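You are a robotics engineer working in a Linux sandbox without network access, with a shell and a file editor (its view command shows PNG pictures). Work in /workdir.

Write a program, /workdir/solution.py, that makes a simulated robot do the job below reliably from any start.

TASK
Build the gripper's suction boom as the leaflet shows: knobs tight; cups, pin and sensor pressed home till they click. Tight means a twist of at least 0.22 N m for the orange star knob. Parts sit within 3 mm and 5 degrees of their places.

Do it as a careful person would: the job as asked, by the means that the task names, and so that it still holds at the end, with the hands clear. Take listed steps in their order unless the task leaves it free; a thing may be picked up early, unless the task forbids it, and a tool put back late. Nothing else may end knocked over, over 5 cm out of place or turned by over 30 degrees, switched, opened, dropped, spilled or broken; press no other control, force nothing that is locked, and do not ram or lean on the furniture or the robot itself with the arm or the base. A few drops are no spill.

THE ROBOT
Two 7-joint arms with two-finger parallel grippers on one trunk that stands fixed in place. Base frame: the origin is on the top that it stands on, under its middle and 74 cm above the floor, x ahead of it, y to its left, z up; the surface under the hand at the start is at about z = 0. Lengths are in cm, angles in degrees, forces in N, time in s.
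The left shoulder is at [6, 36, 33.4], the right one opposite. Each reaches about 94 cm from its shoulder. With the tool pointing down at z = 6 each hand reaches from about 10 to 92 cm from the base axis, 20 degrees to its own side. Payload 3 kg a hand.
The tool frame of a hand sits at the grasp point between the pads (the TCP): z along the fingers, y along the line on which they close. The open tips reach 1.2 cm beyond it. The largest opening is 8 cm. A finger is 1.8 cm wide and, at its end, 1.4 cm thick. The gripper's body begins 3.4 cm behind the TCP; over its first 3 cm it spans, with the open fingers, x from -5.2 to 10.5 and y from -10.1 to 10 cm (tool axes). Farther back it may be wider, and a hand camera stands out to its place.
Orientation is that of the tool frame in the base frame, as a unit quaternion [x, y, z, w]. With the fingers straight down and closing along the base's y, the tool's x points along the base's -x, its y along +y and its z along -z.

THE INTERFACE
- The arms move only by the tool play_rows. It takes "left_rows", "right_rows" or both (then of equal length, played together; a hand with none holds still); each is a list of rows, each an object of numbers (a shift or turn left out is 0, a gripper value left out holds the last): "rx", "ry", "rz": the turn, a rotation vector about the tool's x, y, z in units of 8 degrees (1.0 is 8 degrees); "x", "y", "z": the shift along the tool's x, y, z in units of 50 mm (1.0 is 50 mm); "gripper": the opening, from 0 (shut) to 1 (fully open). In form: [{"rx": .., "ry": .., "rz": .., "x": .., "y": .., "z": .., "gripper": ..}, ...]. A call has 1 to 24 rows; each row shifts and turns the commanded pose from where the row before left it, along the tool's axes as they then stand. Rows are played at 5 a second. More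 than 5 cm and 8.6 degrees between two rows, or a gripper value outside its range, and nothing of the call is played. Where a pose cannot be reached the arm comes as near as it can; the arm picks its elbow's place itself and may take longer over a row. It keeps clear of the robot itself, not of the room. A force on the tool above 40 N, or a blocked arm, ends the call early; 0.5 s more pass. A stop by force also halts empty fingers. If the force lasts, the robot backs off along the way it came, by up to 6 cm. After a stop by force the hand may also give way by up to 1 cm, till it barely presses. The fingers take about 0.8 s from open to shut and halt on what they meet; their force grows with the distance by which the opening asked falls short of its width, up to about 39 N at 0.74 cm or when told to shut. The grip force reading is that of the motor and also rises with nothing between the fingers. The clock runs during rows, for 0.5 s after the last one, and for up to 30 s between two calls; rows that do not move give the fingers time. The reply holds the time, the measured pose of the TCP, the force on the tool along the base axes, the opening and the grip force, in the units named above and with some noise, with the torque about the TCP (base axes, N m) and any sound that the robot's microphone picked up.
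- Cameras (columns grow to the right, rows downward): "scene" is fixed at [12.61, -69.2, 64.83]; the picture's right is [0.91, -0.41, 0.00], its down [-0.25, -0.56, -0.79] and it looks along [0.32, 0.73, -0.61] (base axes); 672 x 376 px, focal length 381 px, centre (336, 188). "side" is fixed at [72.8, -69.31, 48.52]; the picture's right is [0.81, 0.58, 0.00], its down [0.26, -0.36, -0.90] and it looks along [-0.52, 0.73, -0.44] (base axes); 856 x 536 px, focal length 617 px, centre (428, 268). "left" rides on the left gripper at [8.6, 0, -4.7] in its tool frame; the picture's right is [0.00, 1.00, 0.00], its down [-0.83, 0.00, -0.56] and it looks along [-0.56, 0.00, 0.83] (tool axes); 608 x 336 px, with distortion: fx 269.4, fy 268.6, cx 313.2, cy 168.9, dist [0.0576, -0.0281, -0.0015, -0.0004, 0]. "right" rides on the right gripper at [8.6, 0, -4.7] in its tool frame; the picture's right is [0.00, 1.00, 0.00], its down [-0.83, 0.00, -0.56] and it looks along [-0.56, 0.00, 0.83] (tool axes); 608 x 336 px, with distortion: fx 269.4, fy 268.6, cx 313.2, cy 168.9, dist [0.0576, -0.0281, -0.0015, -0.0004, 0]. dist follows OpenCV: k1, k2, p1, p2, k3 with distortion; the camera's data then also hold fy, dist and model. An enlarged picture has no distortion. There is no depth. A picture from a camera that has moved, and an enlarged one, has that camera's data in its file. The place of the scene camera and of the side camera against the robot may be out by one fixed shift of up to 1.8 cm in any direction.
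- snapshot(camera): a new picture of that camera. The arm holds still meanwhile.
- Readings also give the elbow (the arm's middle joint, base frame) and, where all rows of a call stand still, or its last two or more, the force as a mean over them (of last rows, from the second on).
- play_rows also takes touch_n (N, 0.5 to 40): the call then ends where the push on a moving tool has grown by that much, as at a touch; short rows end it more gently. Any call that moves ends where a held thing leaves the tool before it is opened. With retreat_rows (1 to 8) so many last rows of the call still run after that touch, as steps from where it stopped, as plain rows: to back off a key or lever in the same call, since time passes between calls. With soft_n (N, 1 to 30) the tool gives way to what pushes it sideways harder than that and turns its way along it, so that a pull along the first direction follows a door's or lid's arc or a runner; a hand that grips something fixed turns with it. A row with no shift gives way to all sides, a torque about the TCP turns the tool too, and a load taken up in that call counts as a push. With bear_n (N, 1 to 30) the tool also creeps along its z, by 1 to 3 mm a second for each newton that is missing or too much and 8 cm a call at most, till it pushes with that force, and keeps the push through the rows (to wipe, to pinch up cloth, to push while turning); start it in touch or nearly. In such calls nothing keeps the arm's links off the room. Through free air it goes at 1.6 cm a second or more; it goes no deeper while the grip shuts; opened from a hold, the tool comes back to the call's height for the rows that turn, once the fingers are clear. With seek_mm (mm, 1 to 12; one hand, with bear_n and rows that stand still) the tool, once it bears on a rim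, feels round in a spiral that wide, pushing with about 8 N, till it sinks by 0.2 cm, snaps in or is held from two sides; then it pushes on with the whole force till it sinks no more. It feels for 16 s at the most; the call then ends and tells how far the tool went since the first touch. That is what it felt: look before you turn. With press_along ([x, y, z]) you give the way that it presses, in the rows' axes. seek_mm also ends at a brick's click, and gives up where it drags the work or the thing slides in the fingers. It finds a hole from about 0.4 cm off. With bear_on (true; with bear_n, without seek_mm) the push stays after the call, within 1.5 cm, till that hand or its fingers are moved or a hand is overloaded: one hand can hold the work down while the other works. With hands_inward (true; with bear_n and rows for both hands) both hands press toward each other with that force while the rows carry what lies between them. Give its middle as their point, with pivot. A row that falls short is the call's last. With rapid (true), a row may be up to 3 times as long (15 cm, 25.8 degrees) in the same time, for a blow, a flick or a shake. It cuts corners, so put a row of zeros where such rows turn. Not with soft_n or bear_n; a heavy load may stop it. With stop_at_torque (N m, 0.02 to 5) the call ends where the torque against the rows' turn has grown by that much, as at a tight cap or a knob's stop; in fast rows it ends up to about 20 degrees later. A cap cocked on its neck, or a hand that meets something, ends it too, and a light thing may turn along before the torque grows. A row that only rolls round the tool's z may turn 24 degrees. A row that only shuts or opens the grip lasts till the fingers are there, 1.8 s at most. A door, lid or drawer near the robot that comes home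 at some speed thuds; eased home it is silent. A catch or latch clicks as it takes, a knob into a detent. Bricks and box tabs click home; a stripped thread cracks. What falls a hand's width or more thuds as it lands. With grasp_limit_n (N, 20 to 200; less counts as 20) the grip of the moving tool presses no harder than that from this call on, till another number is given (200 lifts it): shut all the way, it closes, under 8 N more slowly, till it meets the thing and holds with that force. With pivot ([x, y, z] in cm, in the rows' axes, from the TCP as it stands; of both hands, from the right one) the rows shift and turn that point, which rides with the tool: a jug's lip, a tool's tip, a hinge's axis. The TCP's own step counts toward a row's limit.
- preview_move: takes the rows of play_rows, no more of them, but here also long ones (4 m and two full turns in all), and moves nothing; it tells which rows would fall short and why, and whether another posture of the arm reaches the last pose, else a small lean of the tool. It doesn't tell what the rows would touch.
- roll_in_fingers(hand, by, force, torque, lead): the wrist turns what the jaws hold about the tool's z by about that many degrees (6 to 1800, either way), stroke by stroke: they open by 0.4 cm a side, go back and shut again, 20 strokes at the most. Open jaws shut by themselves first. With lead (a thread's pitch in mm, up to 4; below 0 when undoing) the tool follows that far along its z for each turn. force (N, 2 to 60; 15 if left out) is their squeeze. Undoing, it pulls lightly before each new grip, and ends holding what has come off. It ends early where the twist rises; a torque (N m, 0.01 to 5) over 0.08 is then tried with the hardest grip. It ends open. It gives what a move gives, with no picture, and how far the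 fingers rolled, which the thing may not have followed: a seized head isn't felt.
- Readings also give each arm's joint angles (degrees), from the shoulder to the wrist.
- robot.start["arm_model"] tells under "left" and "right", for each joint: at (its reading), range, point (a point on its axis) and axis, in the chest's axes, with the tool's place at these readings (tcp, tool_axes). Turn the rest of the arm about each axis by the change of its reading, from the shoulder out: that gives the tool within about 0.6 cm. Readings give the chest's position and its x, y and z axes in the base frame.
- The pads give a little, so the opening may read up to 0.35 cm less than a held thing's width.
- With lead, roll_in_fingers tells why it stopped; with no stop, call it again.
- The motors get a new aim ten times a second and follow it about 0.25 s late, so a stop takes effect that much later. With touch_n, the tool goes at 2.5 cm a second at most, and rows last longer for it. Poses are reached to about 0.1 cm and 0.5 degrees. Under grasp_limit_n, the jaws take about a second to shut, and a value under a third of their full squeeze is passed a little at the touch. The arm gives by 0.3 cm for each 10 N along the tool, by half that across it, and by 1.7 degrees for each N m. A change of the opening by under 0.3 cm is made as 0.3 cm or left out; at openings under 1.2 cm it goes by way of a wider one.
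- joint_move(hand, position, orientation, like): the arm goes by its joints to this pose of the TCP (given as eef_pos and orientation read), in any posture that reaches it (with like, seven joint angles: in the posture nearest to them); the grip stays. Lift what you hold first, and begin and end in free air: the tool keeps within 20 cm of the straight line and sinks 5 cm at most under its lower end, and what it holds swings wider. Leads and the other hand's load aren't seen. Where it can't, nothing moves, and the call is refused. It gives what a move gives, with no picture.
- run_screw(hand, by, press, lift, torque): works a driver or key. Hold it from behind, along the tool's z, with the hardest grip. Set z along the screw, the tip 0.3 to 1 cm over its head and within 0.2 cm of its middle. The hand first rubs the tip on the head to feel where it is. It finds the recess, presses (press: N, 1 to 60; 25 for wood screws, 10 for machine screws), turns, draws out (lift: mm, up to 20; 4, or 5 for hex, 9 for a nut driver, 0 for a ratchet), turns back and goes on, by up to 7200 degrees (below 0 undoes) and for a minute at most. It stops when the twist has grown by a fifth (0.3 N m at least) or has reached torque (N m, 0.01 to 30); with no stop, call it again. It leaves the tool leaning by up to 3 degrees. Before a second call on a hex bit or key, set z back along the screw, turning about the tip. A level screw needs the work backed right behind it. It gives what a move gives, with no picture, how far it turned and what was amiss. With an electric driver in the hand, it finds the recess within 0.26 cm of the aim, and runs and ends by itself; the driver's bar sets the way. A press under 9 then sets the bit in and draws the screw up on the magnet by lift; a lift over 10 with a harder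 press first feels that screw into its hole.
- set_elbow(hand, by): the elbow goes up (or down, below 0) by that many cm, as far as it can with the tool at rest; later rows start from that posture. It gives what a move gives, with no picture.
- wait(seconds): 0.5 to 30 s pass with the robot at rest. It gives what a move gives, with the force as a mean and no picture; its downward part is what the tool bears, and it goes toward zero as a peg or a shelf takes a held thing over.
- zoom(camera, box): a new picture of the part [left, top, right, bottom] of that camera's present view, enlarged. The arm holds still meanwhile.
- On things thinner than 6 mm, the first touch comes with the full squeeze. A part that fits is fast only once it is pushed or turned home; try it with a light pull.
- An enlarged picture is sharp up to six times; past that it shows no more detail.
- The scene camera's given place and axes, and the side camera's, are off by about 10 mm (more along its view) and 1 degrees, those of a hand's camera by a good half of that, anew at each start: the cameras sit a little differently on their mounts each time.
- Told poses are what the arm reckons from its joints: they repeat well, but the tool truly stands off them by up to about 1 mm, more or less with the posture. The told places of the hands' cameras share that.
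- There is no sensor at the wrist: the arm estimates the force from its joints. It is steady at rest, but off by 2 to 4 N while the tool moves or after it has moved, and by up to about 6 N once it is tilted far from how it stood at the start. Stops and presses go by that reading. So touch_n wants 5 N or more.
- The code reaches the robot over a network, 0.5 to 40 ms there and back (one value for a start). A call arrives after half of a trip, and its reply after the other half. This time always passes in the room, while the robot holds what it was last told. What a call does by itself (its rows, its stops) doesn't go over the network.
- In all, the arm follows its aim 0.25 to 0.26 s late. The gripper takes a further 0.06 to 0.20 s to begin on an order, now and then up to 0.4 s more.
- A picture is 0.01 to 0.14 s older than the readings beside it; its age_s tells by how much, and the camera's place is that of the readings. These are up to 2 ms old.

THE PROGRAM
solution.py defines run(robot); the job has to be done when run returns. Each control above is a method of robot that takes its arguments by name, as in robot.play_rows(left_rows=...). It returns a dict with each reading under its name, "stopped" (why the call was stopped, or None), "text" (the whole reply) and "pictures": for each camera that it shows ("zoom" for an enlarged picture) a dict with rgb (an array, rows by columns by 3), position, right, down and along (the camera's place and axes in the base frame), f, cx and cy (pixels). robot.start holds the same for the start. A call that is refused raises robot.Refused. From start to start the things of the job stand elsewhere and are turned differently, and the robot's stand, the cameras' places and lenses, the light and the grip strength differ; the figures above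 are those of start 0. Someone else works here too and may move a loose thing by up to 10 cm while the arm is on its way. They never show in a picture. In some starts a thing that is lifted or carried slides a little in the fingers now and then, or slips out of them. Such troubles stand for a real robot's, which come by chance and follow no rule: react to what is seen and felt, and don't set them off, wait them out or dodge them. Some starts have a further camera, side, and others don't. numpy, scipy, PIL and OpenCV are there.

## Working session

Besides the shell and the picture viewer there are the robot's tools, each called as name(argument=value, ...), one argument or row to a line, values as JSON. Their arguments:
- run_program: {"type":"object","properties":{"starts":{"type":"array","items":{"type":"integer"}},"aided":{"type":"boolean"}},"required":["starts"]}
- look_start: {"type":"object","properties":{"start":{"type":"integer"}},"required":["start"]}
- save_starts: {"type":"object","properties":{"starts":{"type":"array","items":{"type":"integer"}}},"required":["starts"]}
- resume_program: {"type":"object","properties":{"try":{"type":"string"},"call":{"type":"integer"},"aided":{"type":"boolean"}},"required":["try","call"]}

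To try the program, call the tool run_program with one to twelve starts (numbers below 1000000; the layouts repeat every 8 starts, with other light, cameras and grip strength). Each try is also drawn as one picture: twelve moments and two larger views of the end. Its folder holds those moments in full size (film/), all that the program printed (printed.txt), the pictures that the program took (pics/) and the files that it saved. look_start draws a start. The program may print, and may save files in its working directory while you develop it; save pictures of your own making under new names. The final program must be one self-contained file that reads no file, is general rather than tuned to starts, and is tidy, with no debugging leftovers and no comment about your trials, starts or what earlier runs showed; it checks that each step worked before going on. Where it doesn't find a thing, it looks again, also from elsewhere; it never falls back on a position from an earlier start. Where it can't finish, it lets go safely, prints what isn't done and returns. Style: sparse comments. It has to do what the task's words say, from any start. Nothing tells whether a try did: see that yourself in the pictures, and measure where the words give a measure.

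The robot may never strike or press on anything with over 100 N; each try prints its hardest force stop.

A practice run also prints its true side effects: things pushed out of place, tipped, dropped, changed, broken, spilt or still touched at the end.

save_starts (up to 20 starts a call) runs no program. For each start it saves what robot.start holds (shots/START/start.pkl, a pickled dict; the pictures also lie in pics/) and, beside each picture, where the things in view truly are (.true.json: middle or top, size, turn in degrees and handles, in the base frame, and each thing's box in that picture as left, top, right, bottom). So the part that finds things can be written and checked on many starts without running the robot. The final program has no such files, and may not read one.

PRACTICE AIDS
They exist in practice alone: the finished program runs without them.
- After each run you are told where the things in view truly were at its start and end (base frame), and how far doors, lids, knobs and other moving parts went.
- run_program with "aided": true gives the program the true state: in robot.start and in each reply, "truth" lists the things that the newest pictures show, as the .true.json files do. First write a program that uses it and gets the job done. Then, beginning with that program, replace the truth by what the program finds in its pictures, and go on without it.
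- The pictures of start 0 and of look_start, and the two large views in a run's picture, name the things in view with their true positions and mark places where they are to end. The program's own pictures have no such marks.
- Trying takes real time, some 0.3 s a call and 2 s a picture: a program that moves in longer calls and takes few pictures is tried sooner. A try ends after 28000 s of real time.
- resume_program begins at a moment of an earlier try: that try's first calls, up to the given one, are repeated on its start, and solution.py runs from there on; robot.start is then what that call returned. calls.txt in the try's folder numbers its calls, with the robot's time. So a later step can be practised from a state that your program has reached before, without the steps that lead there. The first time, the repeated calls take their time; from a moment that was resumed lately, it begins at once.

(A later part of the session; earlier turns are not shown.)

```bash
cd /workdir; cat dev/p1_geom.py dev/p3_motion.py
```

```text
"""Builds the suction boom: arms and block on the studs, then knobs, springs, cups, sensor and pin.

Lengths are in cm and angles in degrees. Poses are 4 x 4 matrices in the base frame.
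"""
import heapq
import math
from collections import Counter, namedtuple
from contextlib import suppress
from functools import cached_property, lru_cache
from itertools import islice, product, repeat

import cv2
import numpy as np
from scipy.optimize import least_squares
from scipy.spatial import ConvexHull
from scipy.spatial.transform import Rotation


class Trouble(Exception):
    """A step did not work out."""


class Stuck(Trouble):
    """No way was found to get at a part."""


class OutOfReach(Trouble):
    """The arm could not follow a move in the posture that it had."""


# ---------------------------------------------------------------- poses

def frame(x=0.0, y=0.0, z=0.0, yaw=0.0, pitch=0.0):
    a, b = math.radians(yaw), math.radians(pitch)
    ca, sa, cb, sb = math.cos(a), math.sin(a), math.cos(b), math.sin(b)
    return np.array([[ca * cb, -sa, ca * sb, x], [sa * cb, ca, sa * sb, y], [-sb, 0, cb, z], [0, 0, 0, 1.0]])


def pose_of(position, axes):
    pose = np.eye(4)
    pose[:3, :3], pose[:3, 3] = axes, position
    return pose


def twist(delta):
    """The pose of a shift and a rotation vector."""
    return pose_of(delta[:3], Rotation.from_rotvec(delta[3:], degrees=True).as_matrix())


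def inverse(pose):
    return pose_of(-pose[:3, :3].T @ pose[:3, 3], pose[:3, :3].T)


def carried(pose, points):
    return np.asarray(points, float) @ pose[:3, :3].T + pose[:3, 3]


def shifted(pose, x=0.0, y=0.0, z=0.0):
    return frame(x, y, z) @ pose


def turn_between(a, b):
    return Rotation.from_matrix(a[:3, :3].T @ b[:3, :3]).as_rotvec(degrees=True)


def gap(a, b):
    return float(np.linalg.norm(a[:3, 3] - b[:3, 3]))


def levelled(tool):
    """The upright frame at the tool whose y lies along the closing line."""
    return frame(*tool[:3, 3], math.degrees(math.atan2(-tool[0, 1], tool[1, 1])))


def lean(pose):
    """Angle between the pose's z axis and the vertical line."""
    return math.degrees(math.acos(min(1.0, abs(pose[2, 2]))))


def angle(a, b):
    return math.degrees(math.acos(np.clip(np.dot(a, b), -1, 1)))


def wrap(degrees):
    return (degrees + 180) % 360 - 180


DOWN = frame(pitch=180)
UP = np.array([0, 0, 1.0])


# ---------------------------------------------------------------- shapes

# An upright prism with half sides hu and hv, grown by a radius that runs from r0 to r1.
Piece = namedtuple('Piece', 'u v z0 z1 hu hv r0 r1 lobes colour')


def box(u0, u1, v0, v1, z0, z1, colour=None):
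    return Piece((u0 + u1) / 2, (v0 + v1) / 2, z0, z1, (u1 - u0) / 2, (v1 - v0) / 2, 0, 0, 0, colour)


def rod(r0, r1, z0, z1, colour=None, u=0, v=0, lobes=0):
    return Piece(u, v, z0, z1, 0, 0, r0, r1, lobes, colour)


def hole(radius, z, u=0, v=0):
    return rod(radius, radius, z, z, None, u, v)


def saddle(u0, u1, colour):
    return (box(u0, u1, -1.8, 1.8, 1.8, 3.0, colour), box(-2.8, -2.1, -1.8, 1.8, 0, 1.8, colour),
            box(2.1, 2.8, -1.8, 1.8, 0, 1.8, colour), hole(0.52, 3.0))


PITCH = 2.75
HOLES = [k * PITCH for k in range(-8, 9) if k % 4 != 2]
STUDS = [6 * PITCH, 2 * PITCH, -2 * PITCH, -6 * PITCH]
SHAPES = {
    'boom': (box(-2, 2, -23.5, 23.5, 3, 7, 'grey'), box(-2, 2, 23.5, 24.3, 3, 7, 'orange'),
             box(-3.4, 3.4, -24.5, -23.5, 1.6, 8.4, 'black'),
             *(box(-3, 3, v - 1.6, v + 1.6, 0, 5.3, 'blue') for v in (-21, 21)),
             *(box(-5, 5, v - 1.3, v + 1.3, 0, 0.8, 'blue') for v in (-21, 21)),
             *(rod(0.4, 0.4, 7, 9, v=v) for v in STUDS), *(hole(0.35, 7, v=v) for v in HOLES)),
    'leaflet': (box(0, 0.4, -21, 21, 0, 30, 'grey'),),
    'rack': (box(-5, 5, -1.6, 1.6, 0, 1.6, 'grey'), box(-1.1, 1.1, -3.8, 3.8, 0, 0.4, 'grey')),
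    'strip': (box(-1.5, 1.5, -5, 5, 0, 0.8),),
    'arm': (*saddle(-2.8, 6.55, 'black'), rod(0.6, 0.6, 3, 6.25, u=5), rod(0.38, 0.28, 6.25, 7.25, 'yellow', u=5),
            box(6.55, 7.33, -0.45, 0.45, 2.0, 2.8)),
    'block': (*saddle(-6.4, 6.4, 'red'), hole(0.6, 3.0, u=-5), hole(0.75, 3.0, u=5),
              box(-3.45, -2.35, -1.15, 1.15, 3.0, 3.0, 'grey'), box(2.35, 3.45, -1.4, 1.4, 3.0, 3.0, 'grey')),
    'knob': (rod(0.89, 0.89, 0.06, 1.18, 'orange'), rod(1.56, 1.56, 1.18, 2.35, 'orange', lobes=0.14), hole(0.4, 0.06)),
    'spring': (rod(1.0, 1.0, 0.04, 3.26, 'yellow'), hole(0.65, 0.04), hole(0.65, 3.26)),
    'cup': (rod(1.11, 1.11, 0.05, 1.5, 'steel'), rod(1.1, 2.08, 1.5, 2.1, 'blue'), rod(2.08, 2.08, 2.1, 2.31, 'blue'),
            rod(2.08, 1.42, 2.31, 2.75, 'blue'), rod(1.42, 1.42, 2.75, 2.94, 'blue'), rod(1.42, 2.5, 2.94, 4.06, 'blue')),
    'pin': (rod(0.5, 0.5, 0, 1.1), rod(1.0, 1.0, 1.1, 1.58), rod(0.7, 0.7, 1.58, 8.8), rod(0.7, 0.3, 8.8, 10.1)),
    # The flanks of the lying pin mirror the table, so it looks thinner than it is.
    'lying pin': (rod(0.42, 0.42, 0, 1.1, 'steel'), rod(0.95, 0.95, 1.1, 1.58, 'steel'), rod(0.54, 0.54, 1.58, 8.6, 'steel'),
                  rod(0.54, 0.1, 8.6, 10.1, 'steel')),
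    'sensor': (rod(0.63, 0.63, 0, 1.1), rod(1.08, 1.08, 1.1, 1.64), rod(0.9, 0.9, 1.64, 7.03, 'steel'),
               rod(0.85, 0.85, 7.03, 8.0, 'orange')),
    'base': (rod(10, 9, 0, 6), rod(8, 8, 6, 20), rod(8, 13, 20, 26), rod(13, 13, 26, 42)),
    'pole': (rod(6, 6, 0, 70),),
    'fence': (box(-40, 45, 0, 0.1, 0, 90),),
}


FINGER = (box(-0.9, 0.9, 0, 1.4, -1.0, 1.2), box(-1.0, 1.0, 0.8, 2.1, -1.9, -1.0), box(-1.05, 1.05, 1.0, 2.6, -3.4, -1.9))
BODY = (box(-1.6, 1.6, -10.2, 10.2, -5, -3.4), box(-2.1, 2.1, -10.4, 10.4, -7.5, -5),
        box(-3.2, 3.2, -10.4, 10.4, -10.5, -7.5), box(-5.9, -3.6, -1.6, 1.6, -9, -4.5),
        box(7, 11.2, -2.2, 2.2, -8.6, -4.5), box(9, 10.7, -2.2, 2.2, -4.5, -3.5),
        box(2, 7.3, -1, 1, -10, -6.5), rod(5.5, 5.5, -26, -10.5))
WRIST_HOUSING = (rod(7, 11, -6, -2), rod(11, 11, -2, 5))


def radius_at(piece, z, u, v):
    share = np.clip((z - piece.z0) / max(piece.z1 - piece.z0, 1e-6), 0, 1)
    radius = piece.r0 + (piece.r1 - piece.r0) * share
    return radius + piece.lobes * np.cos(6 * np.arctan2(v, u)) if piece.lobes else radius


def outside(a, b):
    return np.hypot(np.maximum(a, 0), np.maximum(b, 0)) + np.minimum(np.maximum(a, b), 0)


def piece_distance(piece, points):
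    u, v, z = points[..., 0] - piece.u, points[..., 1] - piece.v, points[..., 2]
    flat = outside(np.abs(u) - piece.hu, np.abs(v) - piece.hv) - radius_at(piece, z, u, v)
    return outside(flat, np.maximum(piece.z0 - z, z - piece.z1))


def rim(piece, z, spacing):
    """Points round the piece at height z, and the outline's direction at each."""
    if piece.hu:
        corners = np.array([[1, 1], [-1, 1], [-1, -1], [1, -1], [1, 1]]) * (piece.hu, piece.hv)
        flat, along = [], []
        for a, b in zip(corners, corners[1:]):
            count = math.ceil(np.linalg.norm(b - a) / spacing)
            flat.append(a + np.outer(np.arange(count) + 0.5, b - a) / count)
            along.append(np.tile(b - a, (count, 1)))
        flat, along = np.vstack(flat), np.vstack(along)
    else:
        angles = np.linspace(0, 2 * np.pi, max(8, math.ceil(7 * max(piece.r0, piece.r1) / spacing)), endpoint=False)
        flat = np.c_[np.cos(angles), np.sin(angles)]
        flat = flat * np.reshape(radius_at(piece, z, *flat.T), (-1, 1))
        along = np.roll(flat, -1, 0) - np.roll(flat, 1, 0)
    level = np.zeros(len(flat))
    return np.c_[flat + (piece.u, piece.v), level + z], np.c_[along, level]


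@lru_cache(None)
def skin(piece, spacing):
    """Points all over the piece's surface."""
    reach = max(piece.r0, piece.r1)
    us, vs, zs = (np.linspace(-half, half, math.ceil(2 * half / spacing) + 1)
                  for half in (piece.hu + reach, piece.hv + reach, (piece.z1 - piece.z0) / 2))
    face = np.stack(np.meshgrid(us + piece.u, vs + piece.v, (piece.z0, piece.z1)), -1).reshape(-1, 3)
    walls = [rim(piece, z + (piece.z0 + piece.z1) / 2, spacing)[0] for z in zs]
    return np.vstack([face[piece_distance(piece, face) < 1e-6], *walls])


@lru_cache(None)
def surface(pieces, spacing):
    return np.vstack([skin(piece, spacing) for piece in pieces])


@lru_cache(None)
def bounds(pieces):
    points = surface(pieces, 1.0)
    return points.min(0) - 0.1, points.max(0) + 0.1


def solid_distance(pieces, points):
    return np.min([piece_distance(piece, points) for piece in pieces if piece.z1 > piece.z0], 0)


class Thing:
    def __init__(self, kind, pose, pieces=None, marks=None):
        self.kind, self.pose, self.marks = kind, pose, marks
        self.pieces = pieces or SHAPES[kind]

    def at(self, pose):
        return Thing(self.kind, pose, self.pieces, self.marks)

    def moved(self, motion):
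        return self.at(motion @ self.pose)

    def points(self, spacing=0.6):
        return carried(self.pose, surface(self.pieces, spacing))

    def middle(self):
        return carried(self.pose, surface(self.pieces, 0.6).mean(0))


# How a part can come to lie: its turn about u and about v, and how many turns of the wrist would stand it up again.
RESTS = {'arm': ((0, 0, 0), (90, 0, 1), (-90, 0, 1)), 'block': ((0, 0, 0), (90, 0, 1), (-90, 0, 1), (180, 0, 2)),
         'knob': ((0, 0, 0), (58, 0, 1), (90, 0, 2), (180, 0, 3)), 'spring': ((0, 0, 0), (0, 90, 1)),
         'cup': ((0, 0, 0), (0, 66, 1), (0, 180, 2)), 'pin': ((0, 92.5, 1),), 'sensor': ((0, 92.1, 1),)}


def grounded(thing):
    """The thing shifted so that it lies on the table with its middle over the origin."""
    return thing.at(shifted(thing.pose, *-thing.middle()[:2], -thing.points(0.3)[:, 2].min()))


@lru_cache(None)
def rests(kind):
    return [grounded(Thing(kind, twist((0, 0, 0, u, v, 0)), SHAPES.get('lying ' + kind))) for u, v, _ in RESTS[kind]]


def upright(thing):
    return thing.pose[2, 2] > 0.999


def heading_of(pose):
    """The direction in which a part points: that of its axis where it lies, else that of its u."""
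    x, y = pose[:2, 2 if lean(pose) > 33 else 0]
    return math.degrees(math.atan2(y, x))


def nearest_rest(thing):
    """The angle by which the thing is off its nearest way of lying, that one's turns to stand, and the thing lying so."""
    up = thing.pose[2, :3] * (1, 1, np.sign(thing.pose[2, 2]) if thing.kind == 'spring' else 1)

    def off(rest):
        rest_up = rest.pose[2, :3]
        return angle(up, rest_up) if thing.kind in ('arm', 'block') else abs(angle(up, UP) - angle(rest_up, UP))

    rest, (_, _, turns) = min(zip(rests(thing.kind), RESTS[thing.kind]), key=lambda pair: off(pair[0]))
    return off(rest), turns, rest.moved(frame(*thing.middle()[:2], 0, heading_of(thing.pose) - heading_of(rest.pose)))


def fingers(tool, opening):
    return [Thing('finger', tool @ frame(yaw=yaw) @ frame(0, opening / 2), FINGER) for yaw in (0, 180)]


def distance(things, points, cap=3.0):
    """Signed distance from each point to the nearest of the things, up to cap."""
    flat = points.reshape(-1, 3)
    result = np.full(len(flat), cap)
    for thing in things:
        low, high = bounds(thing.pieces)
        local = carried(inverse(thing.pose), flat)
        near = np.flatnonzero(((local > low - cap) & (local < high + cap)).all(1))
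        if len(near):
            result[near] = np.minimum(result[near], solid_distance(thing.pieces, local[near]))
    return result.reshape(points.shape[:-1])


def extent(things):
    return max(np.ptp(bounds(thing.pieces), axis=0).max() for thing in things)


FAR = 2.5


@lru_cache(None)
def field(pieces):
    """A grid of distances round the pieces: its corner, step and values, and the corners of the pieces' hull."""
    low, high = bounds(pieces)
    step = float(np.prod(high - low + 2 * FAR) / 1.5e6) ** (1 / 3)
    axes = [np.arange(a - FAR, b + FAR + step, step, dtype=np.float32) for a, b in zip(low, high)]
    values = np.minimum(solid_distance(pieces, np.stack(np.meshgrid(*axes, indexing='ij'), -1)), FAR)
    points = surface(pieces, 1.5)
    return low - FAR, step, values, points[ConvexHull(points).vertices]


class Obstacles:
    """Points on the things that a hand and its load have to keep clear of."""

    def __init__(self, things):
        self.things = things
        cloud = np.vstack([thing.points(0.5 if extent([thing]) < 25 or thing.kind == 'boom' else 1.2) for thing in things])
        self.cloud = np.ascontiguousarray(cloud[np.argsort(cloud[:, 1])].T, np.float32)

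    def spare(self, pieces, poses, table=FAR):
        """The least distance between the pieces at any of the poses and the things, or the table if it is that near."""
        corner, step, values, hull = field(pieces)
        poses = np.asarray(poses, np.float32)
        hull = (hull @ poses[:, :3, :3].transpose(0, 2, 1) + poses[:, None, :3, 3]).reshape(-1, 3)
        low, high = hull.min(0) - FAR, hull.max(0) + FAR
        near = self.cloud[:, slice(*np.searchsorted(self.cloud[1], (low[1], high[1])))]
        near = near[:, (near[0] > low[0]) & (near[0] < high[0]) & (near[2] > low[2]) & (near[2] < high[2])]
        local = poses[:, :3, :3].transpose(0, 2, 1) @ (near - poses[:, :3, 3:])
        cells = ((local - np.float32(corner[:, None])) / np.float32(step) + 0.5).astype(np.int32)
        cells = np.ravel_multi_index(cells.transpose(1, 0, 2), values.shape, mode='clip')
        return float(values.take(cells).min(initial=low[2] + FAR if low[2] + FAR < table else FAR))

    def beside(self, part, poses):
        """The least distance between the things and a part that moves on the table."""
        return self.spare(part.pieces, poses, -1)

    def room(self, poses, opening):
        """The least distance that the hand has to spare at these poses, less a margin."""
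        poses = np.asarray(poses)
        tips = np.vstack([poses @ finger.pose for finger in fingers(np.eye(4), opening)])
        least = self.spare(FINGER, tips, 0.2) - 0.15
        return least if least < 0 else min(least, self.spare(BODY, poses) - 0.45)

# ---------------------------------------------------------------- one arm

FULL_OPENING, SHUT = 8.0, 0.3
CAMERA_TILT = 34.0
WRIST, WRIST_OFFSET = 20.7, 8.8
SHOULDER_BULGE = (0, -4, 0)


def axes_of(data):
    u, _, v = np.linalg.svd(np.c_[data['right'], data['down'], data['along']])
    return u @ v


def between(a, b, step, swing=8.0):
    """Poses on the straight way from a to b, without a."""
    turn = turn_between(a, b)
    count = max(1, math.ceil(gap(a, b) / step - 1e-6), math.ceil(np.linalg.norm(turn) / swing - 1e-6))
    return [pose_of(a[:3, 3] + share * (b[:3, 3] - a[:3, 3]), (a @ twist(np.r_[0, 0, 0, share * turn]))[:3, :3])
            for share in np.arange(1, count + 1) / count]


def through(poses, step, swing=8.0):
    return [pose for a, b in zip(poses, poses[1:]) for pose in between(a, b, step, swing)]


class Hand:
    def __init__(self, robot, side):
        self.robot, self.side = robot, side
        self.outward = 1 if side == 'left' else -1
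        self.reply = robot.start
        shoulders = {name: np.add(robot.start['chest position'], robot.start['arm_model'][name]['point'][0])
                     for name in ('left', 'right')}
        self.shoulder = shoulders.pop(side).tolist()
        self.neighbour = (shoulders.popitem()[1] + SHOULDER_BULGE).tolist()
        self.lens = robot.start['pictures'][side]
        self.told_mount = inverse(self.pose) @ pose_of(self.lens['position'], axes_of(self.lens))
        self.mount = self.told_mount
        self.commanded = self.pose
        self.load = self.origin = self.look = self.held_width = None
        self.sounds, self.bumped = [], False

    def reading(self, name):
        return self.reply[f'{self.side}_{name}']

    @property
    def pose(self):
        return pose_of(self.reading('eef_pos'), Rotation.from_quat(self.reading('orientation')).as_matrix())

    @property
    def opening(self):
        return self.reading('opening')

    @property
    def aim(self):
        """The commanded pose; the load moves with it."""
        return self.commanded

    @aim.setter
    def aim(self, pose):
        if self.load:
            self.load.pose = pose @ inverse(self.commanded) @ self.load.pose
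        self.commanded = pose

    def rows(self, poses):
        """Rows to the poses, in the steps of 0.01 cm and 0.01 degrees that the robot takes, and the pose where they end."""
        rows, end = [], self.aim
        for pose in poses:
            step = np.r_[carried(inverse(end), pose[:3, 3]), turn_between(end, pose)].round(2)
            rows.append(dict(zip(('x', 'y', 'z', 'rx', 'ry', 'rz'), (step / (5, 5, 5, 8, 8, 8)).tolist())))
            end = end @ twist(step)
        return rows, end

    def play(self, poses, opening=None, rest=1, **options):
        """Plays the poses as rows and tells whether they ran to their end."""
        poses = [*poses, *[poses[-1]] * rest]
        for first in range(0, len(poses), 24):
            rows, end = self.rows(poses[first:first + 24])
            if opening is not None and first == 0:
                rows[0]['gripper'] = min(1.0, opening / FULL_OPENING)
            self.reply = self.robot.play_rows(**{self.side + '_rows': rows}, **options)
            self.sounds += self.reply.get('heard', '').replace(',', ' ').split()
            pose = self.pose
            if self.reply['stopped'] or 'out of reach' in self.reply['text']:
                self.aim = pose
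                return False
            self.aim = end
        return True

    def go(self, poses, step=3.0, **options):
        """Moves through free air, by feel after a bump, and backs off where it cannot go on."""
        way = [self.aim, *through([self.aim, *poses], step)]
        if self.play(way[1:], **options, **({'touch_n': 15} if self.bumped else {})):
            error = np.r_[carried(inverse(self.aim), self.pose[:3, 3]), turn_between(self.aim, self.pose)]
            self.aim, self.bumped = self.aim @ twist(0.3 * error), False
            return
        why = self.reply['stopped']
        if 'left the tool' not in (why or ''):
            reached = np.argmin([gap(pose, self.aim) + np.linalg.norm(turn_between(pose, self.aim)) / 3 for pose in way])
            self.play(through([self.aim, *way[max(0, reached - 8):max(1, reached)][::-1]], step))
            self.bumped = bool(why)
        raise Trouble(f'the {self.side} hand was stopped: {why}') if why else OutOfReach(f'the {self.side} hand fell short')

    def feel(self, pose, step, force=6.0):
        """Moves toward the pose and tells whether the hand met something."""
        return not self.play(between(self.aim, pose, step), rest=0, touch_n=force)

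    def grip(self, opening, **options):
        self.play([self.aim], opening, rest=2, **options)

    def holds(self):
        return self.opening > max(SHUT, self.held_width - 0.9)

    def raise_elbow(self, slack=10):
        """Brings the elbow back over the arm when it has swung out sideways."""
        ahead = (carried(self.pose, (0, 0, -WRIST)) - self.shoulder)[:2]
        x, y, _ = np.subtract(self.reading('elbow'), self.shoulder)
        if abs(x * ahead[1] - y * ahead[0]) > slack * np.linalg.norm(ahead):
            self.reply = self.robot.set_elbow(hand=self.side, by=25)

    def reaches(self, poses):
        picks = np.unique(np.linspace(0, len(poses) - 1, 24).round().astype(int))
        try:
            reply = self.robot.preview_move(**{self.side + '_rows': self.rows([poses[k] for k in picks])[0]})
        except self.robot.Refused:
            return False
        return 'fall short' not in reply['text']

    def bearing(self, pose):
        """The pose's heading from the shoulder, and the tool's roll against that heading."""
        (xx, yx, _, x), (xy, yy, _, y) = pose[:2].tolist()
        heading = math.degrees(math.atan2(y - self.shoulder[1], x - self.shoulder[0]))
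        middle = -45 * self.outward
        return heading, middle + wrap(math.degrees(math.atan2(-xy - yx, yy - xx)) - heading - middle)

    def polar(self, pose):
        """Radius, heading and height about the shoulder, and the tool's roll and lean against that heading."""
        heading, roll = self.bearing(pose)
        up = frame(yaw=-heading)[:3, :3] @ -pose[:3, 2]
        swing = np.array([-up[1], up[0]]) * math.degrees(math.acos(np.clip(up[2], -1, 1))) / (math.hypot(*up[:2]) + 1e-12)
        return np.array([math.dist(pose[:2, 3], self.shoulder[:2]), heading, pose[2, 3], roll, *swing])

    def from_polar(self, radius, heading, z, roll=0.0, swing_x=0.0, swing_y=0.0):
        return frame(*self.shoulder[:2], z, heading) @ twist([radius, 0, 0, swing_x, swing_y, 0]) @ frame(yaw=roll) @ DOWN

    def arc(self, a, b):
        """Poses from a to b that keep off the shoulder and inside the range of the last joint."""
        start, end = self.polar(a), self.polar(b)
        change = np.abs(end - start)
        count = math.ceil(max(gap(a, b) / 5, (change[1] + change[3] + change[4:].sum()) / 15, 1))
        return [self.from_polar(*(start + (end - start) * k / count)) for k in range(1, count)] + [b]

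    def wrist(self, pose):
        (dx, x), (dy, y), (dz, z) = pose[:3, 2:].tolist()
        heading = math.atan2(y - self.shoulder[1], x - self.shoulder[0])
        cos, sin = math.cos(heading), math.sin(heading)
        outward = dx * cos + dy * sin
        offset = WRIST_OFFSET / (math.hypot(dz, outward) + 1e-9)
        return x - WRIST * dx + offset * dz * cos, y - WRIST * dy + offset * dz * sin, z - WRIST * dz - offset * outward

    def room(self, around, poses, opening):
        """The least distance that the hand and its wrist have to spare at these poses."""
        least = around.room(poses, opening)
        leaning = [frame(*self.wrist(pose)) for pose in poses if lean(pose) > 20] if least > 0 else []
        return min(least, around.spare(WRIST_HOUSING, leaning) - 0.5) if leaning else least

    def strain(self, pose):
        """How awkward the pose is for the arm; infinite where it is out of the question."""
        heading, roll = self.bearing(pose)
        wrist = self.wrist(pose)
        span = math.dist(wrist, self.shoulder)
        roll = abs(roll + 45 * self.outward)
        apart = math.dist(wrist, self.neighbour)
        if not 16.5 < span < 71 or roll > 160 or abs(heading) > 110 or apart < 18.5:
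            return math.inf
        return (max(0, 23 - span) * 0.6 + max(0, span - 58) * 0.15 + max(0, roll - 115) * 0.06 + roll * 0.002
                + max(0, -heading * self.outward - 70) * 0.1 + max(0, 23 - apart) * 0.8 + max(0, 15 - wrist[2]) * 0.5)

    def picture(self, things=None, border=1.0):
        """A picture of the things, enlarged, or of the whole view."""
        size = np.array(self.lens['rgb'].shape[1::-1], float)
        middle, half = size / 2, size / 2
        if things:
            local = carried(inverse(self.pose @ self.mount), np.vstack([thing.points(1.0) for thing in things]))
            depth = np.maximum(local[:, 2:], 3.0)
            pixels = local[:, :2] / depth * self.lens['f'] + (self.lens['cx'], self.lens['cy'])
            pad = border * self.lens['f'] / np.median(depth)
            low, high = np.clip([pixels.min(0) - pad, pixels.max(0) + pad], 0, size)
            half = size / 2 * np.clip(((high - low) / size).max(), 0.2, 1)
            middle = np.clip((low + high) / 2, half, size - half)
        reply = self.robot.zoom(camera=self.side, box=np.r_[middle - half, middle + half].round().astype(int).tolist())
        data = reply['pictures']['zoom']
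        tool = pose_of(self.reading('eef_pos'), axes_of(data) @ self.told_mount[:3, :3].T)
        return Picture(data, self, tool, self.opening)

    def viewing(self, point, span, yaw, tilt=-CAMERA_TILT):
        """The tool pose from which the camera looks at the point."""
        pose = frame(yaw=yaw, pitch=-tilt) @ DOWN
        return shifted(pose, *(np.asarray(point) - carried(pose @ self.mount, (0, 0, span))))
```

```bash
cd /workdir; cat dev/p2_vision.py dev/p4_world.py
```

```text
# ---------------------------------------------------------------- pictures

HUES = {'red': (-3, 11), 'orange': (22, 12), 'yellow': (56, 22), 'blue': (222, 26)}
RAY_STEPS = np.r_[np.geomspace(0.006, 0.3, 28), np.linspace(0.32, 0.9, 30)]


def ramp(value, low, high):
    return np.clip((value - low) / (high - low), 0, 1)


class Picture:
    """An undistorted picture of a hand camera with its colour and edge maps."""

    def __init__(self, data, hand, tool, opening):
        self.rgb, self.f = data['rgb'], data['f']
        self.centre = np.array([data['cx'], data['cy']], float)
        self.size = np.array(self.rgb.shape[1::-1])
        self.hand, self.tool = hand, tool
        self.fingers = fingers(tool, opening)
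        self.maps = {}

    @property
    def camera(self):
        return self.tool @ self.hand.mount

    def project(self, points, camera=None):
        local = carried(inverse(self.camera if camera is None else camera), points)
        return local[..., :2] / np.maximum(local[..., 2:], 0.1) * self.f + self.centre

    def on_level(self, pixels, z):
        eye = self.camera
        rays = np.c_[(np.atleast_2d(pixels) - self.centre) / self.f, np.ones(len(np.atleast_2d(pixels)))] @ eye[:3, :3].T
        return eye[:3, 3] + rays * (z - eye[2, 3]) / np.minimum(rays[:, 2:], -0.05)

    def shows(self, points, things):
        """Which of the points lie in the picture with none of the things in front."""
        pixels = self.project(points)
        seen = ((pixels > 3) & (pixels < self.size - 4)).all(1)
        rays = points[seen, None] + (self.camera[:3, 3] - points[seen, None]) * RAY_STEPS[:, None]
        seen[seen] = distance([*self.fingers, *things], rays, 0.0).min(1, initial=0) > -0.02
        return seen

    def colour(self, name, blur=0):
        """How surely each pixel has that colour, from 0 to 1."""
        if (name, blur) in self.maps:
            return self.maps[name, blur]
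        if blur:
            value = cv2.GaussianBlur(self.colour(name), (0, 0), blur)
        else:
            rgb = cv2.GaussianBlur(self.rgb.astype(np.float32), (0, 0), 0.9)
            hue, saturation, bright = cv2.split(cv2.cvtColor(rgb, cv2.COLOR_RGB2HSV))
            red, green, blue = cv2.split(np.log(rgb + 12))
            greenness = green - (red + blue) / 2
            if name in HUES:
                middle, half = HUES[name]
                value = ramp(np.abs(wrap(hue - middle)), half + 4, half - 4) * ramp(bright, 20, 40)
                value *= ramp(saturation, 0.5, 0.62) if name == 'blue' else ramp(saturation, 0.28, 0.45)
            else:
                value = ramp(greenness, 0.17, 0.09) * ramp(saturation * bright, 85, 55) * ramp(red - blue, 0.6, 0.4)
                value *= {'black': ramp(bright, 150, 100), 'grey': ramp(bright, 35, 70), 'steel': 1}[name]
        self.maps[name, blur] = value
        return value

    def slopes(self, blur):
        """Colour gradients, scaled so that every clear edge peaks at about 1."""
        if ('slopes', blur) not in self.maps:
            smooth = cv2.GaussianBlur(np.sqrt(self.rgb.astype(np.float32) + 4), (0, 0), blur)
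            gx, gy = (cv2.Sobel(smooth, -1, k, 1 - k, scale=(blur + 0.6) / 8) for k in (1, 0))
            peak = cv2.dilate(np.sqrt((gx ** 2 + gy ** 2).sum(2)), np.ones((2 * blur + 7, 2 * blur + 7)))
            gain = 1 / np.sqrt(cv2.blur(peak, (3, 3)) ** 2 + 0.5 ** 2)[..., None]
            self.maps['slopes', blur] = gx * gain, gy * gain
        return self.maps['slopes', blur]

    def silhouette(self, things, grow):
        mask = np.zeros(self.rgb.shape[:2], np.uint8)
        for thing in things:
            for piece in thing.pieces:
                points = carried(thing.pose, skin(piece, 1.0))
                points = points[carried(inverse(self.camera), points)[:, 2] > 1]
                if len(points):
                    cv2.fillConvexPoly(mask, cv2.convexHull(self.project(points).round().astype(np.int32)), 1)
        return cv2.dilate(mask, np.ones((2 * grow + 1, 2 * grow + 1), np.uint8)) > 0


def sample(image, pixels, beyond=0.0):
    return cv2.remap(image, pixels.astype(np.float32), None, cv2.INTER_LINEAR, borderValue=beyond)


def edges_of(thing, eye, spacing):
    """Points and directions of the thing's edges and of its outline as seen from eye."""
    if thing.marks:
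        return carried(thing.pose, thing.marks[0]), thing.marks[1] @ thing.pose[:3, :3].T
    eye = carried(inverse(thing.pose), eye)
    points, directions = [], []
    for piece in thing.pieces:
        for z in {piece.z0, piece.z1}:
            ring, along = rim(piece, z, spacing)
            for other in thing.pieces:
                if piece.hu and other.hu and other.colour == piece.colour and other is not piece:
                    apart = piece_distance(other, ring) > 0.01
                    ring, along = ring[apart], along[apart]
            points.append(ring)
            directions.append(along)
        height = piece.z1 - piece.z0
        if height and not piece.lobes:
            if piece.hu:
                feet = tops = [(a * piece.hu, b * piece.hv) for a in (-1, 1) for b in (-1, 1)]
            else:
                u, v = eye[0] - piece.u, eye[1] - piece.v
                cosine = (piece.r0 + (piece.r1 - piece.r0) * (eye[2] - piece.z0) / height) / (math.hypot(u, v) + 1e-6)
                angles = [math.atan2(v, u) + s * math.acos(cosine) for s in (-1, 1)] if abs(cosine) < 1 else []
                feet, tops = ([(r * math.cos(a), r * math.sin(a)) for a in angles] for r in (piece.r0, piece.r1))
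            count = math.ceil(height / spacing)
            for foot, top in zip(feet, tops):
                foot, top = np.r_[foot, piece.z0], np.r_[top, piece.z1]
                points.append(foot + (piece.u, piece.v, 0) + np.outer(np.arange(count) + 0.5, top - foot) / count)
                directions.append(np.tile(top - foot, (count, 1)))
    directions = np.vstack(directions) @ thing.pose[:3, :3].T
    return carried(thing.pose, np.vstack(points)), directions / np.linalg.norm(directions, axis=1, keepdims=True)


def marked(thing, picture):
    """The thing with the edges that the picture shows on it in place of those of its shape."""
    points = np.vstack([thing.points(0.06), edges_of(thing, picture.camera[:3, 3], 0.03)[0]])
    points = points[np.random.default_rng(0).permutation(len(points))[:30000]]
    gx, gy = (sample(slope, picture.project(points)[None])[0] for slope in picture.slopes(1))
    xx, xy, yy = (gx * gx).sum(1), (gx * gy).sum(1), (gy * gy).sum(1)
    strong = np.flatnonzero(np.hypot(xx - yy, 2 * xy) > 0.5)
    strong = strong[picture.shows(points[strong], [thing])][:400]
    angles = np.arctan2(2 * xy, xx - yy)[strong] / 2
    along = np.c_[-np.sin(angles), np.cos(angles)] @ picture.camera[:3, :2].T
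    return Thing(thing.kind, thing.pose, marks=(carried(inverse(thing.pose), points[strong]), along @ thing.pose[:3, :3]))


@lru_cache(None)
def paint(pieces, spacing):
    """For each colour, points just under the surface of the pieces that have it."""
    result = {}
    for piece in pieces:
        if piece.colour and piece.z1 > piece.z0:
            inset = min(0.15, (piece.z1 - piece.z0) / 3)
            core = piece._replace(z0=piece.z0 + inset, z1=piece.z1 - inset, **{
                name: getattr(piece, name) - inset for name in ('hu', 'hv', 'r0', 'r1') if getattr(piece, name)})
            points = skin(core, spacing)
            for mark in pieces:
                if mark.z1 == mark.z0:
                    points = points[piece_distance(mark._replace(z0=-9, z1=99), points) > 0.05]
            result.setdefault(piece.colour, []).append(points)
    return {colour: np.vstack(points) for colour, points in result.items()}


class Template:
    """The edges and colours that a picture should show of some things."""

    def __init__(self, picture, things, others):
        self.picture = picture
        everything = [*things, *others]
        spacing = round(0.08 * math.sqrt(extent(things)), 2)
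        points, directions = map(np.vstack, zip(*(edges_of(t, picture.camera[:3, 3], spacing) for t in things)))
        seen = picture.shows(points, everything)
        self.edges, self.directions = points[seen], directions[seen]
        self.colours, self.count, self.grain = [], 0, 2.5 * spacing
        for thing in things:
            for colour, points in paint(thing.pieces, self.grain).items():
                points = carried(thing.pose, points)
                rest = tuple(piece for piece in thing.pieces if piece.colour != colour and piece.z1 > piece.z0)
                cover = [t for t in everything if t is not thing] + ([Thing('', thing.pose, rest)] if rest else [])
                points = points[picture.shows(points, cover)]
                if len(points):
                    self.colours.append((colour, points))
                    self.count += len(points)
        self.length = len(self.edges) * spacing
        self.scale = picture.f / np.linalg.norm(things[0].middle() - picture.camera[:3, 3])

    def match(self, motions, blur):
        """For each motion of the things, the shares of edge and of colour that the picture bears out."""
        picture = self.picture
        poses = (inverse(picture.camera) @ motions).astype(np.float32)

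        def pixels(points):
            local = points.astype(np.float32) @ poses[:, :3, :3].transpose(0, 2, 1) + poses[:, None, :3, 3]
            return local[..., :2] / np.maximum(local[..., 2:], 0.1) * np.float32(picture.f) + np.float32(picture.centre)

        at = pixels(self.edges)
        along = pixels(self.edges + 0.1 * self.directions) - at
        along /= np.linalg.norm(along, axis=2, keepdims=True) + 1e-6
        gx, gy = (sample(slope, at) for slope in picture.slopes(blur))
        across = np.linalg.norm(gx * along[..., 1:] - gy * along[..., :1], axis=2)
        strength = np.maximum(across - np.linalg.norm(gx * along[..., :1] + gy * along[..., 1:], axis=2), 0)
        edge = (strength ** 1.5).mean(1)
        if not self.count:
            return edge, edge * 0 + 1
        return edge, sum(sample(picture.colour(c, blur), pixels(p)).sum(1) for c, p in self.colours) / self.count


Fit = namedtuple('Fit', 'motion edge colour length')


def fit(things, pictures, others, spread, pivot=None, rounds=10, tries=250):
    """Finds the rigid motion of the things, within spread about the pivot, that matches the pictures best."""
    pivot = frame(*things[0].middle()) if pivot is None else pivot
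    spread = np.array(spread, float)
    free = np.flatnonzero(spread)
    lever = spread * np.repeat([1, math.radians(extent(things) / 3)], 3)
    rng = np.random.default_rng(0)

    def motions(draws):
        deltas = np.zeros((len(draws), 6))
        deltas[:, free] = draws * spread[free]
        result = np.tile(np.eye(4), (len(draws), 1, 1))
        result[:, :3, :3] = Rotation.from_rotvec(deltas[:, 3:], degrees=True).as_matrix()
        result[:, :3, 3] = deltas[:, :3]
        return pivot @ result @ inverse(pivot)

    mean, cover = np.zeros(len(free)), np.eye(len(free))
    for step in range(rounds):
        if step in (0, rounds // 2):
            start = motions(mean[None])[0]
            moved = [thing.at(start @ thing.pose) for thing in things]
            templates = [Template(picture, moved, others) for picture in pictures]
            templates = [t for t in templates if len(t.edges) > 8]
            if not templates:
                return Fit(start, 0.0, 0.0, 0.0)
            weights = np.array([t.length for t in templates]) / sum(t.length for t in templates)
        draws = rng.multivariate_normal(mean, cover, tries * (2 if step == 0 else 1))
        draws[0] = mean
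        trial = motions(draws) @ inverse(start)
        wander = (np.sqrt(np.diag(cover)) * lever[free]).max() * min(1.0, 2.5 - 2.5 * (step + 1) / rounds)
        score = -0.004 * (draws ** 2).sum(1)
        for template, weight in zip(templates, weights):
            blur = min((1, 2, 4, 8), key=lambda b: abs(b - 0.35 * wander * template.scale))
            edge, colour = template.match(trial, blur)
            score += weight * (edge + (0.6 if step < rounds // 2 else 0.2) * colour)
        best = draws[np.argsort(-score)[:tries // 10]]
        cover = 0.25 * cover + 0.9 * np.cov(best.T).reshape(cover.shape) + 0.3 * np.outer(*[best.mean(0) - mean] * 2)
        mean = best.mean(0)
    motion = motions(mean[None])
    edge, colour = weights @ np.array([t.match(motion @ inverse(start), 1) for t in templates])[..., 0]
    return Fit(motion[0], float(edge), float(colour), sum(t.length for t in templates))


GRID = 0.4
AREA = (4, 70, -66, 74)


def sightings(thing, colour, pictures, known, yaws, least):
    """Poses on the table where the pictures, less the known things, have a patch of the thing's colour and form."""
    points = carried(thing.pose, paint(thing.pieces, GRID / 2)[colour])
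    xs, ys = np.arange(*AREA[:2], GRID), np.arange(*AREA[2:], GRID)
    cells = np.stack(np.meshgrid(xs, ys, np.percentile(points[:, 2], 75), indexing='ij'), -1)[:, :, 0]
    total, count = np.zeros((2, len(xs), len(ys)), np.float32)
    for picture in pictures:
        pixels = picture.project(cells)
        valid = sample(1 - picture.silhouette([*picture.fingers, *known], 1).astype(np.float32), pixels)
        valid *= ((pixels > 0) & (pixels < picture.size - 1)).all(2)
        total += valid * sample(picture.colour(colour), pixels)
        count += valid
    share = total / np.maximum(count, 0.5)
    half = math.ceil(np.abs(points[:, :2]).max() * 1.2 / GRID) + 5
    scores = []
    for yaw in yaws:
        body = np.zeros((2 * half + 1, 2 * half + 1), np.float32)
        body[tuple(np.round(carried(frame(yaw=yaw), points)[:, :2] / GRID).astype(int).T + half)] = 1
        halo = cv2.dilate(body, np.ones((7, 7))) - cv2.dilate(body, np.ones((3, 3)))
        scores.append(cv2.filter2D(share, -1, body / body.sum() - 0.8 * halo / halo.sum(), borderType=cv2.BORDER_CONSTANT))
    best = np.max(scores, 0)
    peaks = np.argwhere((best >= cv2.dilate(best, np.ones((7, 7)))) & (best > least))
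    peaks = sorted(peaks, key=lambda peak: -best[tuple(peak)])
    turn = np.argmax(scores, 0)
    return [(float(best[i, j]), frame(xs[i], ys[j], 0, yaws[turn[i, j]]) @ thing.pose) for i, j in peaks]


def dark_spots(picture, width):
    """Middles of the dark round spots that are about width pixels wide."""
    grey = cv2.GaussianBlur(picture.rgb.astype(np.float32).mean(2), (0, 0), 0.7)
    size = int(1.2 * width) * 2 + 1
    ground = cv2.morphologyEx(grey, cv2.MORPH_CLOSE, cv2.getStructuringElement(cv2.MORPH_ELLIPSE, (size, size)))
    _, _, stats, middles = cv2.connectedComponentsWithStats((grey < 0.55 * ground).astype(np.uint8))
    left, top, wide, high, area = stats.T
    good = (area > 0.3 * width ** 2) & (area < 1.6 * width ** 2) & (area > 0.66 * wide * high)
    good &= (left > 1) & (top > 1) & (left + wide < picture.size[0] - 1) & (top + high < picture.size[1] - 1)
    return middles[good]


# ---------------------------------------------------------------- what is where

COLOURS = {'block': 'red', 'cup': 'blue', 'knob': 'orange', 'spring': 'yellow', 'arm': 'black', 'sensor': 'steel', 'pin': 'steel'}
COUNTS = {'arm': 3, 'block': 1, 'knob': 4, 'spring': 3, 'cup': 3, 'sensor': 1, 'pin': 1}
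SYMMETRY = {'arm': 360, 'block': 360, 'knob': 60}
RODS = ('sensor', 'pin')
LONG = ('arm', 'block', *RODS)
NEAREST_FENCE, FENCE_FROM_BOOM = 55, 64


def on_table(shift, turn):
    return shift, shift, 0, 0, 0, turn


def move(things, motion):
    for thing in things:
        thing.pose = motion @ thing.pose


def best_views(pictures, thing, count=3):
    """The pictures that show most of the thing, those from straight above first."""
    def worth(picture):
        eye = picture.camera[:3, 3] - thing.middle()
        return picture.shows(thing.points(2.5), []).mean() * (eye[2] / np.linalg.norm(eye)) ** 2

    return sorted(pictures, key=worth, reverse=True)[:count] if len(pictures) > count else pictures


def best_fit(guesses, pictures, others, spread, finalists=2):
    """Fits each group of things in guesses, and gives the group that matches best with its fit."""
    pictures = best_views(pictures, guesses[0][0])

    def run(groups, **effort):
        results = [(group, fit(group, pictures, others, spread, **effort)) for group in groups]
        for group, result in results:
            move(group, result.motion)
        return sorted(results, key=lambda item: -item[1].edge - 0.4 * item[1].colour)

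    if len(guesses) > finalists:
        guesses = [group for group, _ in run(guesses, rounds=5, tries=120)[:finalists]]
    return run(guesses)[0]


def convincing(kind, result, strictness=1.0):
    least = {'pin': 0.11, 'sensor': 0.15, 'arm': 0.15, 'spring': 0.17}.get(kind, 0.22)
    return result.edge > least * strictness and result.colour > 0.45 and result.length > 2


def yaw_spread(thing, turn):
    return turn if thing.kind in SYMMETRY or lean(thing.pose) > 3 else 0


def both_ways(things):
    middle = frame(*things[0].middle())
    return [things, [thing.at(middle @ frame(yaw=180) @ inverse(middle) @ thing.pose) for thing in things]]


def variants(thing):
    """The thing, and the turns of it that look much the same."""
    symmetry = SYMMETRY.get(thing.kind) if upright(thing) else None
    if symmetry == 360:
        return both_ways([thing.at(thing.pose)])
    return [[thing.at(thing.pose @ frame(yaw=yaw))] for yaw in ((0, symmetry / 2) if symmetry else (0,))]


def calibrate(hand, pictures, boom):
    """Finds how the hand's camera truly sits, and the boom's pose, from the holes in the boom's top; tells how many fit."""
    holes = np.array([(0, v, 7.0) for v in HOLES])
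    spots = [dark_spots(p, 0.7 * p.f / (p.camera[2, 3] - 7) * abs(p.camera[2, 2])) for p in pictures]
    start, mount = boom.pose, hand.told_mount
    slack = np.array([1, 1, 1.5, 1, 1, 1, 5, 5, 5])

    def place(x):
        hand.mount, boom.pose = mount @ twist(x[:6]), start @ frame(x[6], x[7], 0, x[8])

    def misses(x, pairs):
        place(x)
        errors = [(p.project(carried(boom.pose, holes[k])) - at).ravel() * (p.camera[2, 3] - 7) / p.f
                  for p, (k, at) in zip(pictures, pairs)]
        return np.concatenate([*errors, 0.05 * x / slack])

    def settle(x):
        for tolerance in (1.2, 0.6, 0.25):
            place(x)
            pairs = []
            for picture, found in zip(pictures, spots):
                apart = np.linalg.norm(picture.on_level(found, 7)[:, None] - carried(boom.pose, holes), axis=2)
                near = apart.min(1) < tolerance
                pairs.append((apart.argmin(1)[near], found[near]))
            x = least_squares(misses, x, args=(pairs,), loss='soft_l1', f_scale=0.04).x
        matched = (np.hypot(*misses(x, pairs)[:-9].reshape(-1, 2).T) < 0.08).sum()
        return matched - ((x / slack) ** 2).sum(), x

    starts = [np.insert(np.zeros(7), k, shift) for k in (0, 6) for shift in product((0, -1.1, 1.1), repeat=2)]
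    matched, x = max(map(settle, starts), key=lambda result: result[0])
    place(x)
    return matched


class World:
    def __init__(self, hands):
        self.hands = hands
        self.fixed = [Thing('base', frame(*hand.shoulder[:2])) for hand in hands] + [Thing('pole', frame())]
        self.fence = Thing('fence', frame(30, max(NEAREST_FENCE, hands[0].pose[1, 3] + 14)))
        self.loose, self.fitted, self.homes, self.phantoms = [], [], [], []
        self.boom = self.leaflet = self.rack = None

    def things(self, *left_out):
        return [thing for thing in self.fixed + self.fitted + self.loose if thing not in left_out]

    def around(self, *left_out):
        return Obstacles([*self.things(*left_out), *self.phantoms, self.fence])

    def find_boom(self, pictures):
        def capped(boom):
            """How well the ends' colours bear out this way round."""
            return sum(sample(picture.colour(colour), picture.project(points)[None]).mean() for picture in pictures
                       for colour, points in Template(picture, [boom], self.fixed).colours if colour in ('orange', 'black'))

        for _, pose in sightings(Thing('boom', frame()), 'grey', pictures, self.fixed, range(-90, 90, 2), 0.35)[:3]:
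            found = [best_fit([group], pictures, self.fixed, on_table(1.2, 1.5)) for group in both_ways([Thing('boom', pose)])]
            (boom,), result = max(found, key=lambda item: capped(*item[0]))
            log('boom', xyy(boom.pose), result[1:], [capped(*f[0]) for f in found])
            if result.edge > 0.12 and result.colour > 0.55:
                self.boom = boom
                self.fixed.append(boom)
                self.fence.pose = frame(30, boom.pose[1, 3] + FENCE_FROM_BOOM)
                return

    def find_leaflet(self, pictures):
        sheet = np.mgrid[0:1, -19:20:38 / 7, 1.5:29:3].reshape(3, -1).T
        border = np.array([*((0, v, z) for v in (-23, 23) for z in range(1, 30, 3)), *((-2, v, -1) for v in range(-20, 21, 2))])
        poses = np.array([frame(x, y, 0.3, yaw, 30) for x, y, yaw in product(range(35, 71), range(-40, 51, 3), range(-40, 41, 4))])
        greys = [np.where(picture.silhouette([*picture.fingers, *self.fixed], 1), np.nan, picture.colour('grey')) for picture in pictures]

        def share(points):
            points = points @ poses[:, :3, :3].transpose(0, 2, 1) + poses[:, None, :3, 3]
            values = np.hstack([sample(grey, picture.project(points), np.nan) for picture, grey in zip(pictures, greys)])
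            return np.nansum(values, 1) / (np.isfinite(values).sum(1) + 20)

        scores, guesses = share(sheet) - share(border), []
        for pose in poses[np.argsort(-scores)[:100]]:
            if len(guesses) < 4 and all(gap(pose, other.pose) > 3 for other, in guesses):
                guesses.append([Thing('leaflet', pose)])
        if scores.max() > 0.4:
            (leaflet,), result = best_fit(guesses, pictures, self.fixed, on_table(1.2, 3))
            log('leaflet', xyy(leaflet.pose), result[1:], scores.max())
            if result.edge > 0.25 and result.colour > 0.55:
                self.leaflet = leaflet
                self.fixed.append(leaflet)

    def find_rack(self, pictures):
        for _, pose in sightings(Thing('sensor', frame(z=0.5)), 'orange', pictures, self.things(), [0], 0.1)[:3]:
            guesses = []
            for yaw in range(0, 360, 45):
                rack = shifted(pose, z=-0.5) @ frame(yaw=yaw) @ frame(-3)
                guesses.append([Thing('sensor', pose), Thing('pin', rack @ frame(-3, 0, 0.5)), Thing('rack', rack)])
            (sensor, pin, rack), result = best_fit(guesses, pictures, self.things(), on_table(0.8, 15))
            log('rack', xyy(rack.pose), result[1:])
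            if result.edge > 0.12 and result.colour > 0.55:
                self.rack = rack
                self.fixed.append(rack)
                self.loose += [sensor, pin]
                self.homes += [thing.at(shifted(home.pose)) for thing in (sensor, pin) for home in (sensor, pin)]
                return

    def in_bounds(self, thing):
        u, v, _ = carried(inverse(self.boom.pose), thing.middle())
        return abs(u) < 48 and abs(v) < 66

    def missing(self):
        """The kind of each part that is not accounted for."""
        return list((Counter(COUNTS) - Counter(thing.kind for thing in self.loose + self.fitted)).elements())

    def forget_gone(self, picture):
        """Drops the loose things that are not where the picture should show them, and tells whether there were any."""
        known = list(self.loose)
        for thing in known:
            template = Template(picture, [thing], self.things(thing))
            whole = sum(map(len, paint(thing.pieces, template.grain).values()))
            if thing.kind not in RODS and template.count > 0.5 * whole and template.match(np.eye(4)[None], 1)[1][0] < 0.4:
                log('GONE', thing.kind, xyy(thing.pose))
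                self.loose.remove(thing)
        return self.loose != known

    def find_standing(self, pictures):
        """Finds the parts that stand upright on the table or on their strip."""
        for kind in ('block', 'cup', 'knob', 'spring', 'arm'):
            symmetry = SYMMETRY.get(kind, 0)
            rest = Thing(kind, frame(z=0.8 * (kind == 'cup')))
            yaws = range(0, 360, 10) if symmetry == 360 else [0]
            for score, pose in sightings(rest, COLOURS[kind], pictures, self.things(), yaws, 0.25)[:10]:
                guess = Thing(kind, pose)
                if distance(self.things(), guess.middle()) < 0.3 or not self.in_bounds(guess):
                    continue
                guesses = variants(guess)
                (thing,), result = best_fit(guesses, pictures, self.things(), on_table(0.9, 12 * bool(symmetry)))
                sound = distance(self.things(), thing.points()).min() > -0.7
                log(kind, xyy(thing.pose), round(score, 2), np.round(result[1:], 2), sound)
                if result.edge > 0.25 and result.colour > 0.45 and sound:
                    self.loose.append(thing)

    def is_new(self, thing):
        return self.in_bounds(thing) and all(math.dist(thing.middle(), other.middle()) > 1.6
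                                             for other in self.loose + self.fitted if other.kind == thing.kind)

    def leads(self, kind, pictures):
        """Where the pictures suggest that a missing part is, on the table, on the boom or in a seat; best first."""
        colour = COLOURS[kind]
        alike = {'steel', 'grey', 'black'} if colour in ('steel', 'black') else {colour}
        high = [Thing('', thing.pose, pieces) for thing in self.things()
                if (pieces := tuple(piece for piece in thing.pieces
                                    if piece.colour in alike or thing.pose[2, 3] + piece.z1 > 8.4))]
        patches = []
        for level, known in ((0, self.things()), (7, high)):
            for rest in rests(kind):
                yaws = range(0, 360, 12) if kind in LONG or lean(rest.pose) > 3 else [0]
                patches += [(score - level / 70, rest.at(pose))
                            for score, pose in sightings(rest.moved(frame(z=level)), colour, pictures, known, yaws, 0.12)[:12]
                            if not level or distance([self.boom, *self.fitted], rest.at(pose).middle(), 4.0) < 3]
        guesses = []
        for _, guess in sorted(patches, key=lambda patch: -patch[0]):
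            rivals = sum(math.dist(guess.middle(), other.middle()) < 3 for other in guesses)
            if rivals < len(RESTS[kind]) and self.is_new(guess):
                guesses.append(guess)
        guesses = guesses[:12] + [place.at(place.pose) for place in self.homes + self.phantoms if place.kind == kind and self.is_new(place)]
        results = []
        for guess in guesses:
            result = fit([guess], best_views(pictures, guess), self.things(), on_table(0.5, yaw_spread(guess, 10)), rounds=6, tries=150)
            if convincing(kind, result, 0.5) and self.is_new(guess.moved(result.motion)):
                results.append((result.edge + 0.4 * result.colour * bool(paint(guess.pieces, 1.0)), guess.moved(result.motion)))
        log('LEADS', kind, [(round(s, 2), g.middle().round(1).tolist(), round(lean(g.pose))) for s, g in sorted(results, key=lambda r: -r[0])[:6]])
        return [guess for _, guess in sorted(results, key=lambda result: -result[0])]

    def recognise(self, lead, pictures):
        """The part as close pictures show it near the lead, however it lies, and the fit."""
        kind, others = lead.kind, self.things(lead)
        x, y, z = lead.middle()
        heights = np.arange(z + 0.4, 0, -0.2).round(1)
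        under = distance(others, np.c_[heights * 0 + x, heights * 0 + y, heights]) < 0
        guesses = [lead.moved(frame(z=lift)) for lift in ((0, 0.7) if upright(lead) and z > 5 else (0,))]
        for level, rest in product({0, heights[under].max(initial=0)}, rests(kind)):
            turns = (0, 180) if kind in LONG else range(0, 360, 45) if lean(rest.pose) > 3 else (0, 30)[:1 + (kind == 'knob')]
            x0, y0 = lead.pose[:2, 0 if kind in SYMMETRY else 2]
            yaw = math.degrees(math.atan2(y0, x0))
            guesses += [rest.moved(frame(x, y, level, yaw + turn)) for turn in turns]
        spread = on_table(0.6, 8 if kind in LONG else 18)
        (found,), result = best_fit([[guess] for guess in guesses], pictures, others, spread, 4)
        if kind != 'pin' and not convincing(kind, result, 1.4):
            tipped = [[found.moved(frame(*found.middle()) @ twist(np.r_[0, 0, 0.3, turn]) @ frame(*-found.middle()))]
                      for turn in np.vstack([np.eye(3), -np.eye(3)]) * 18]
            (askew,), free = best_fit(tipped, pictures, others, (0.4, 0.4, 0.4, 14, 14, 14))
            log('ASKEW', xyy(askew.pose), np.round(free[1:], 2))
            if free.edge > 1.5 * result.edge and askew.points()[:, 2].min() > -0.2:
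                found, result = askew, free
        log('RECOGNISE', kind, found.middle(), xyy(found.pose)[3:], np.round(result[1:], 2))
        return found, result
```

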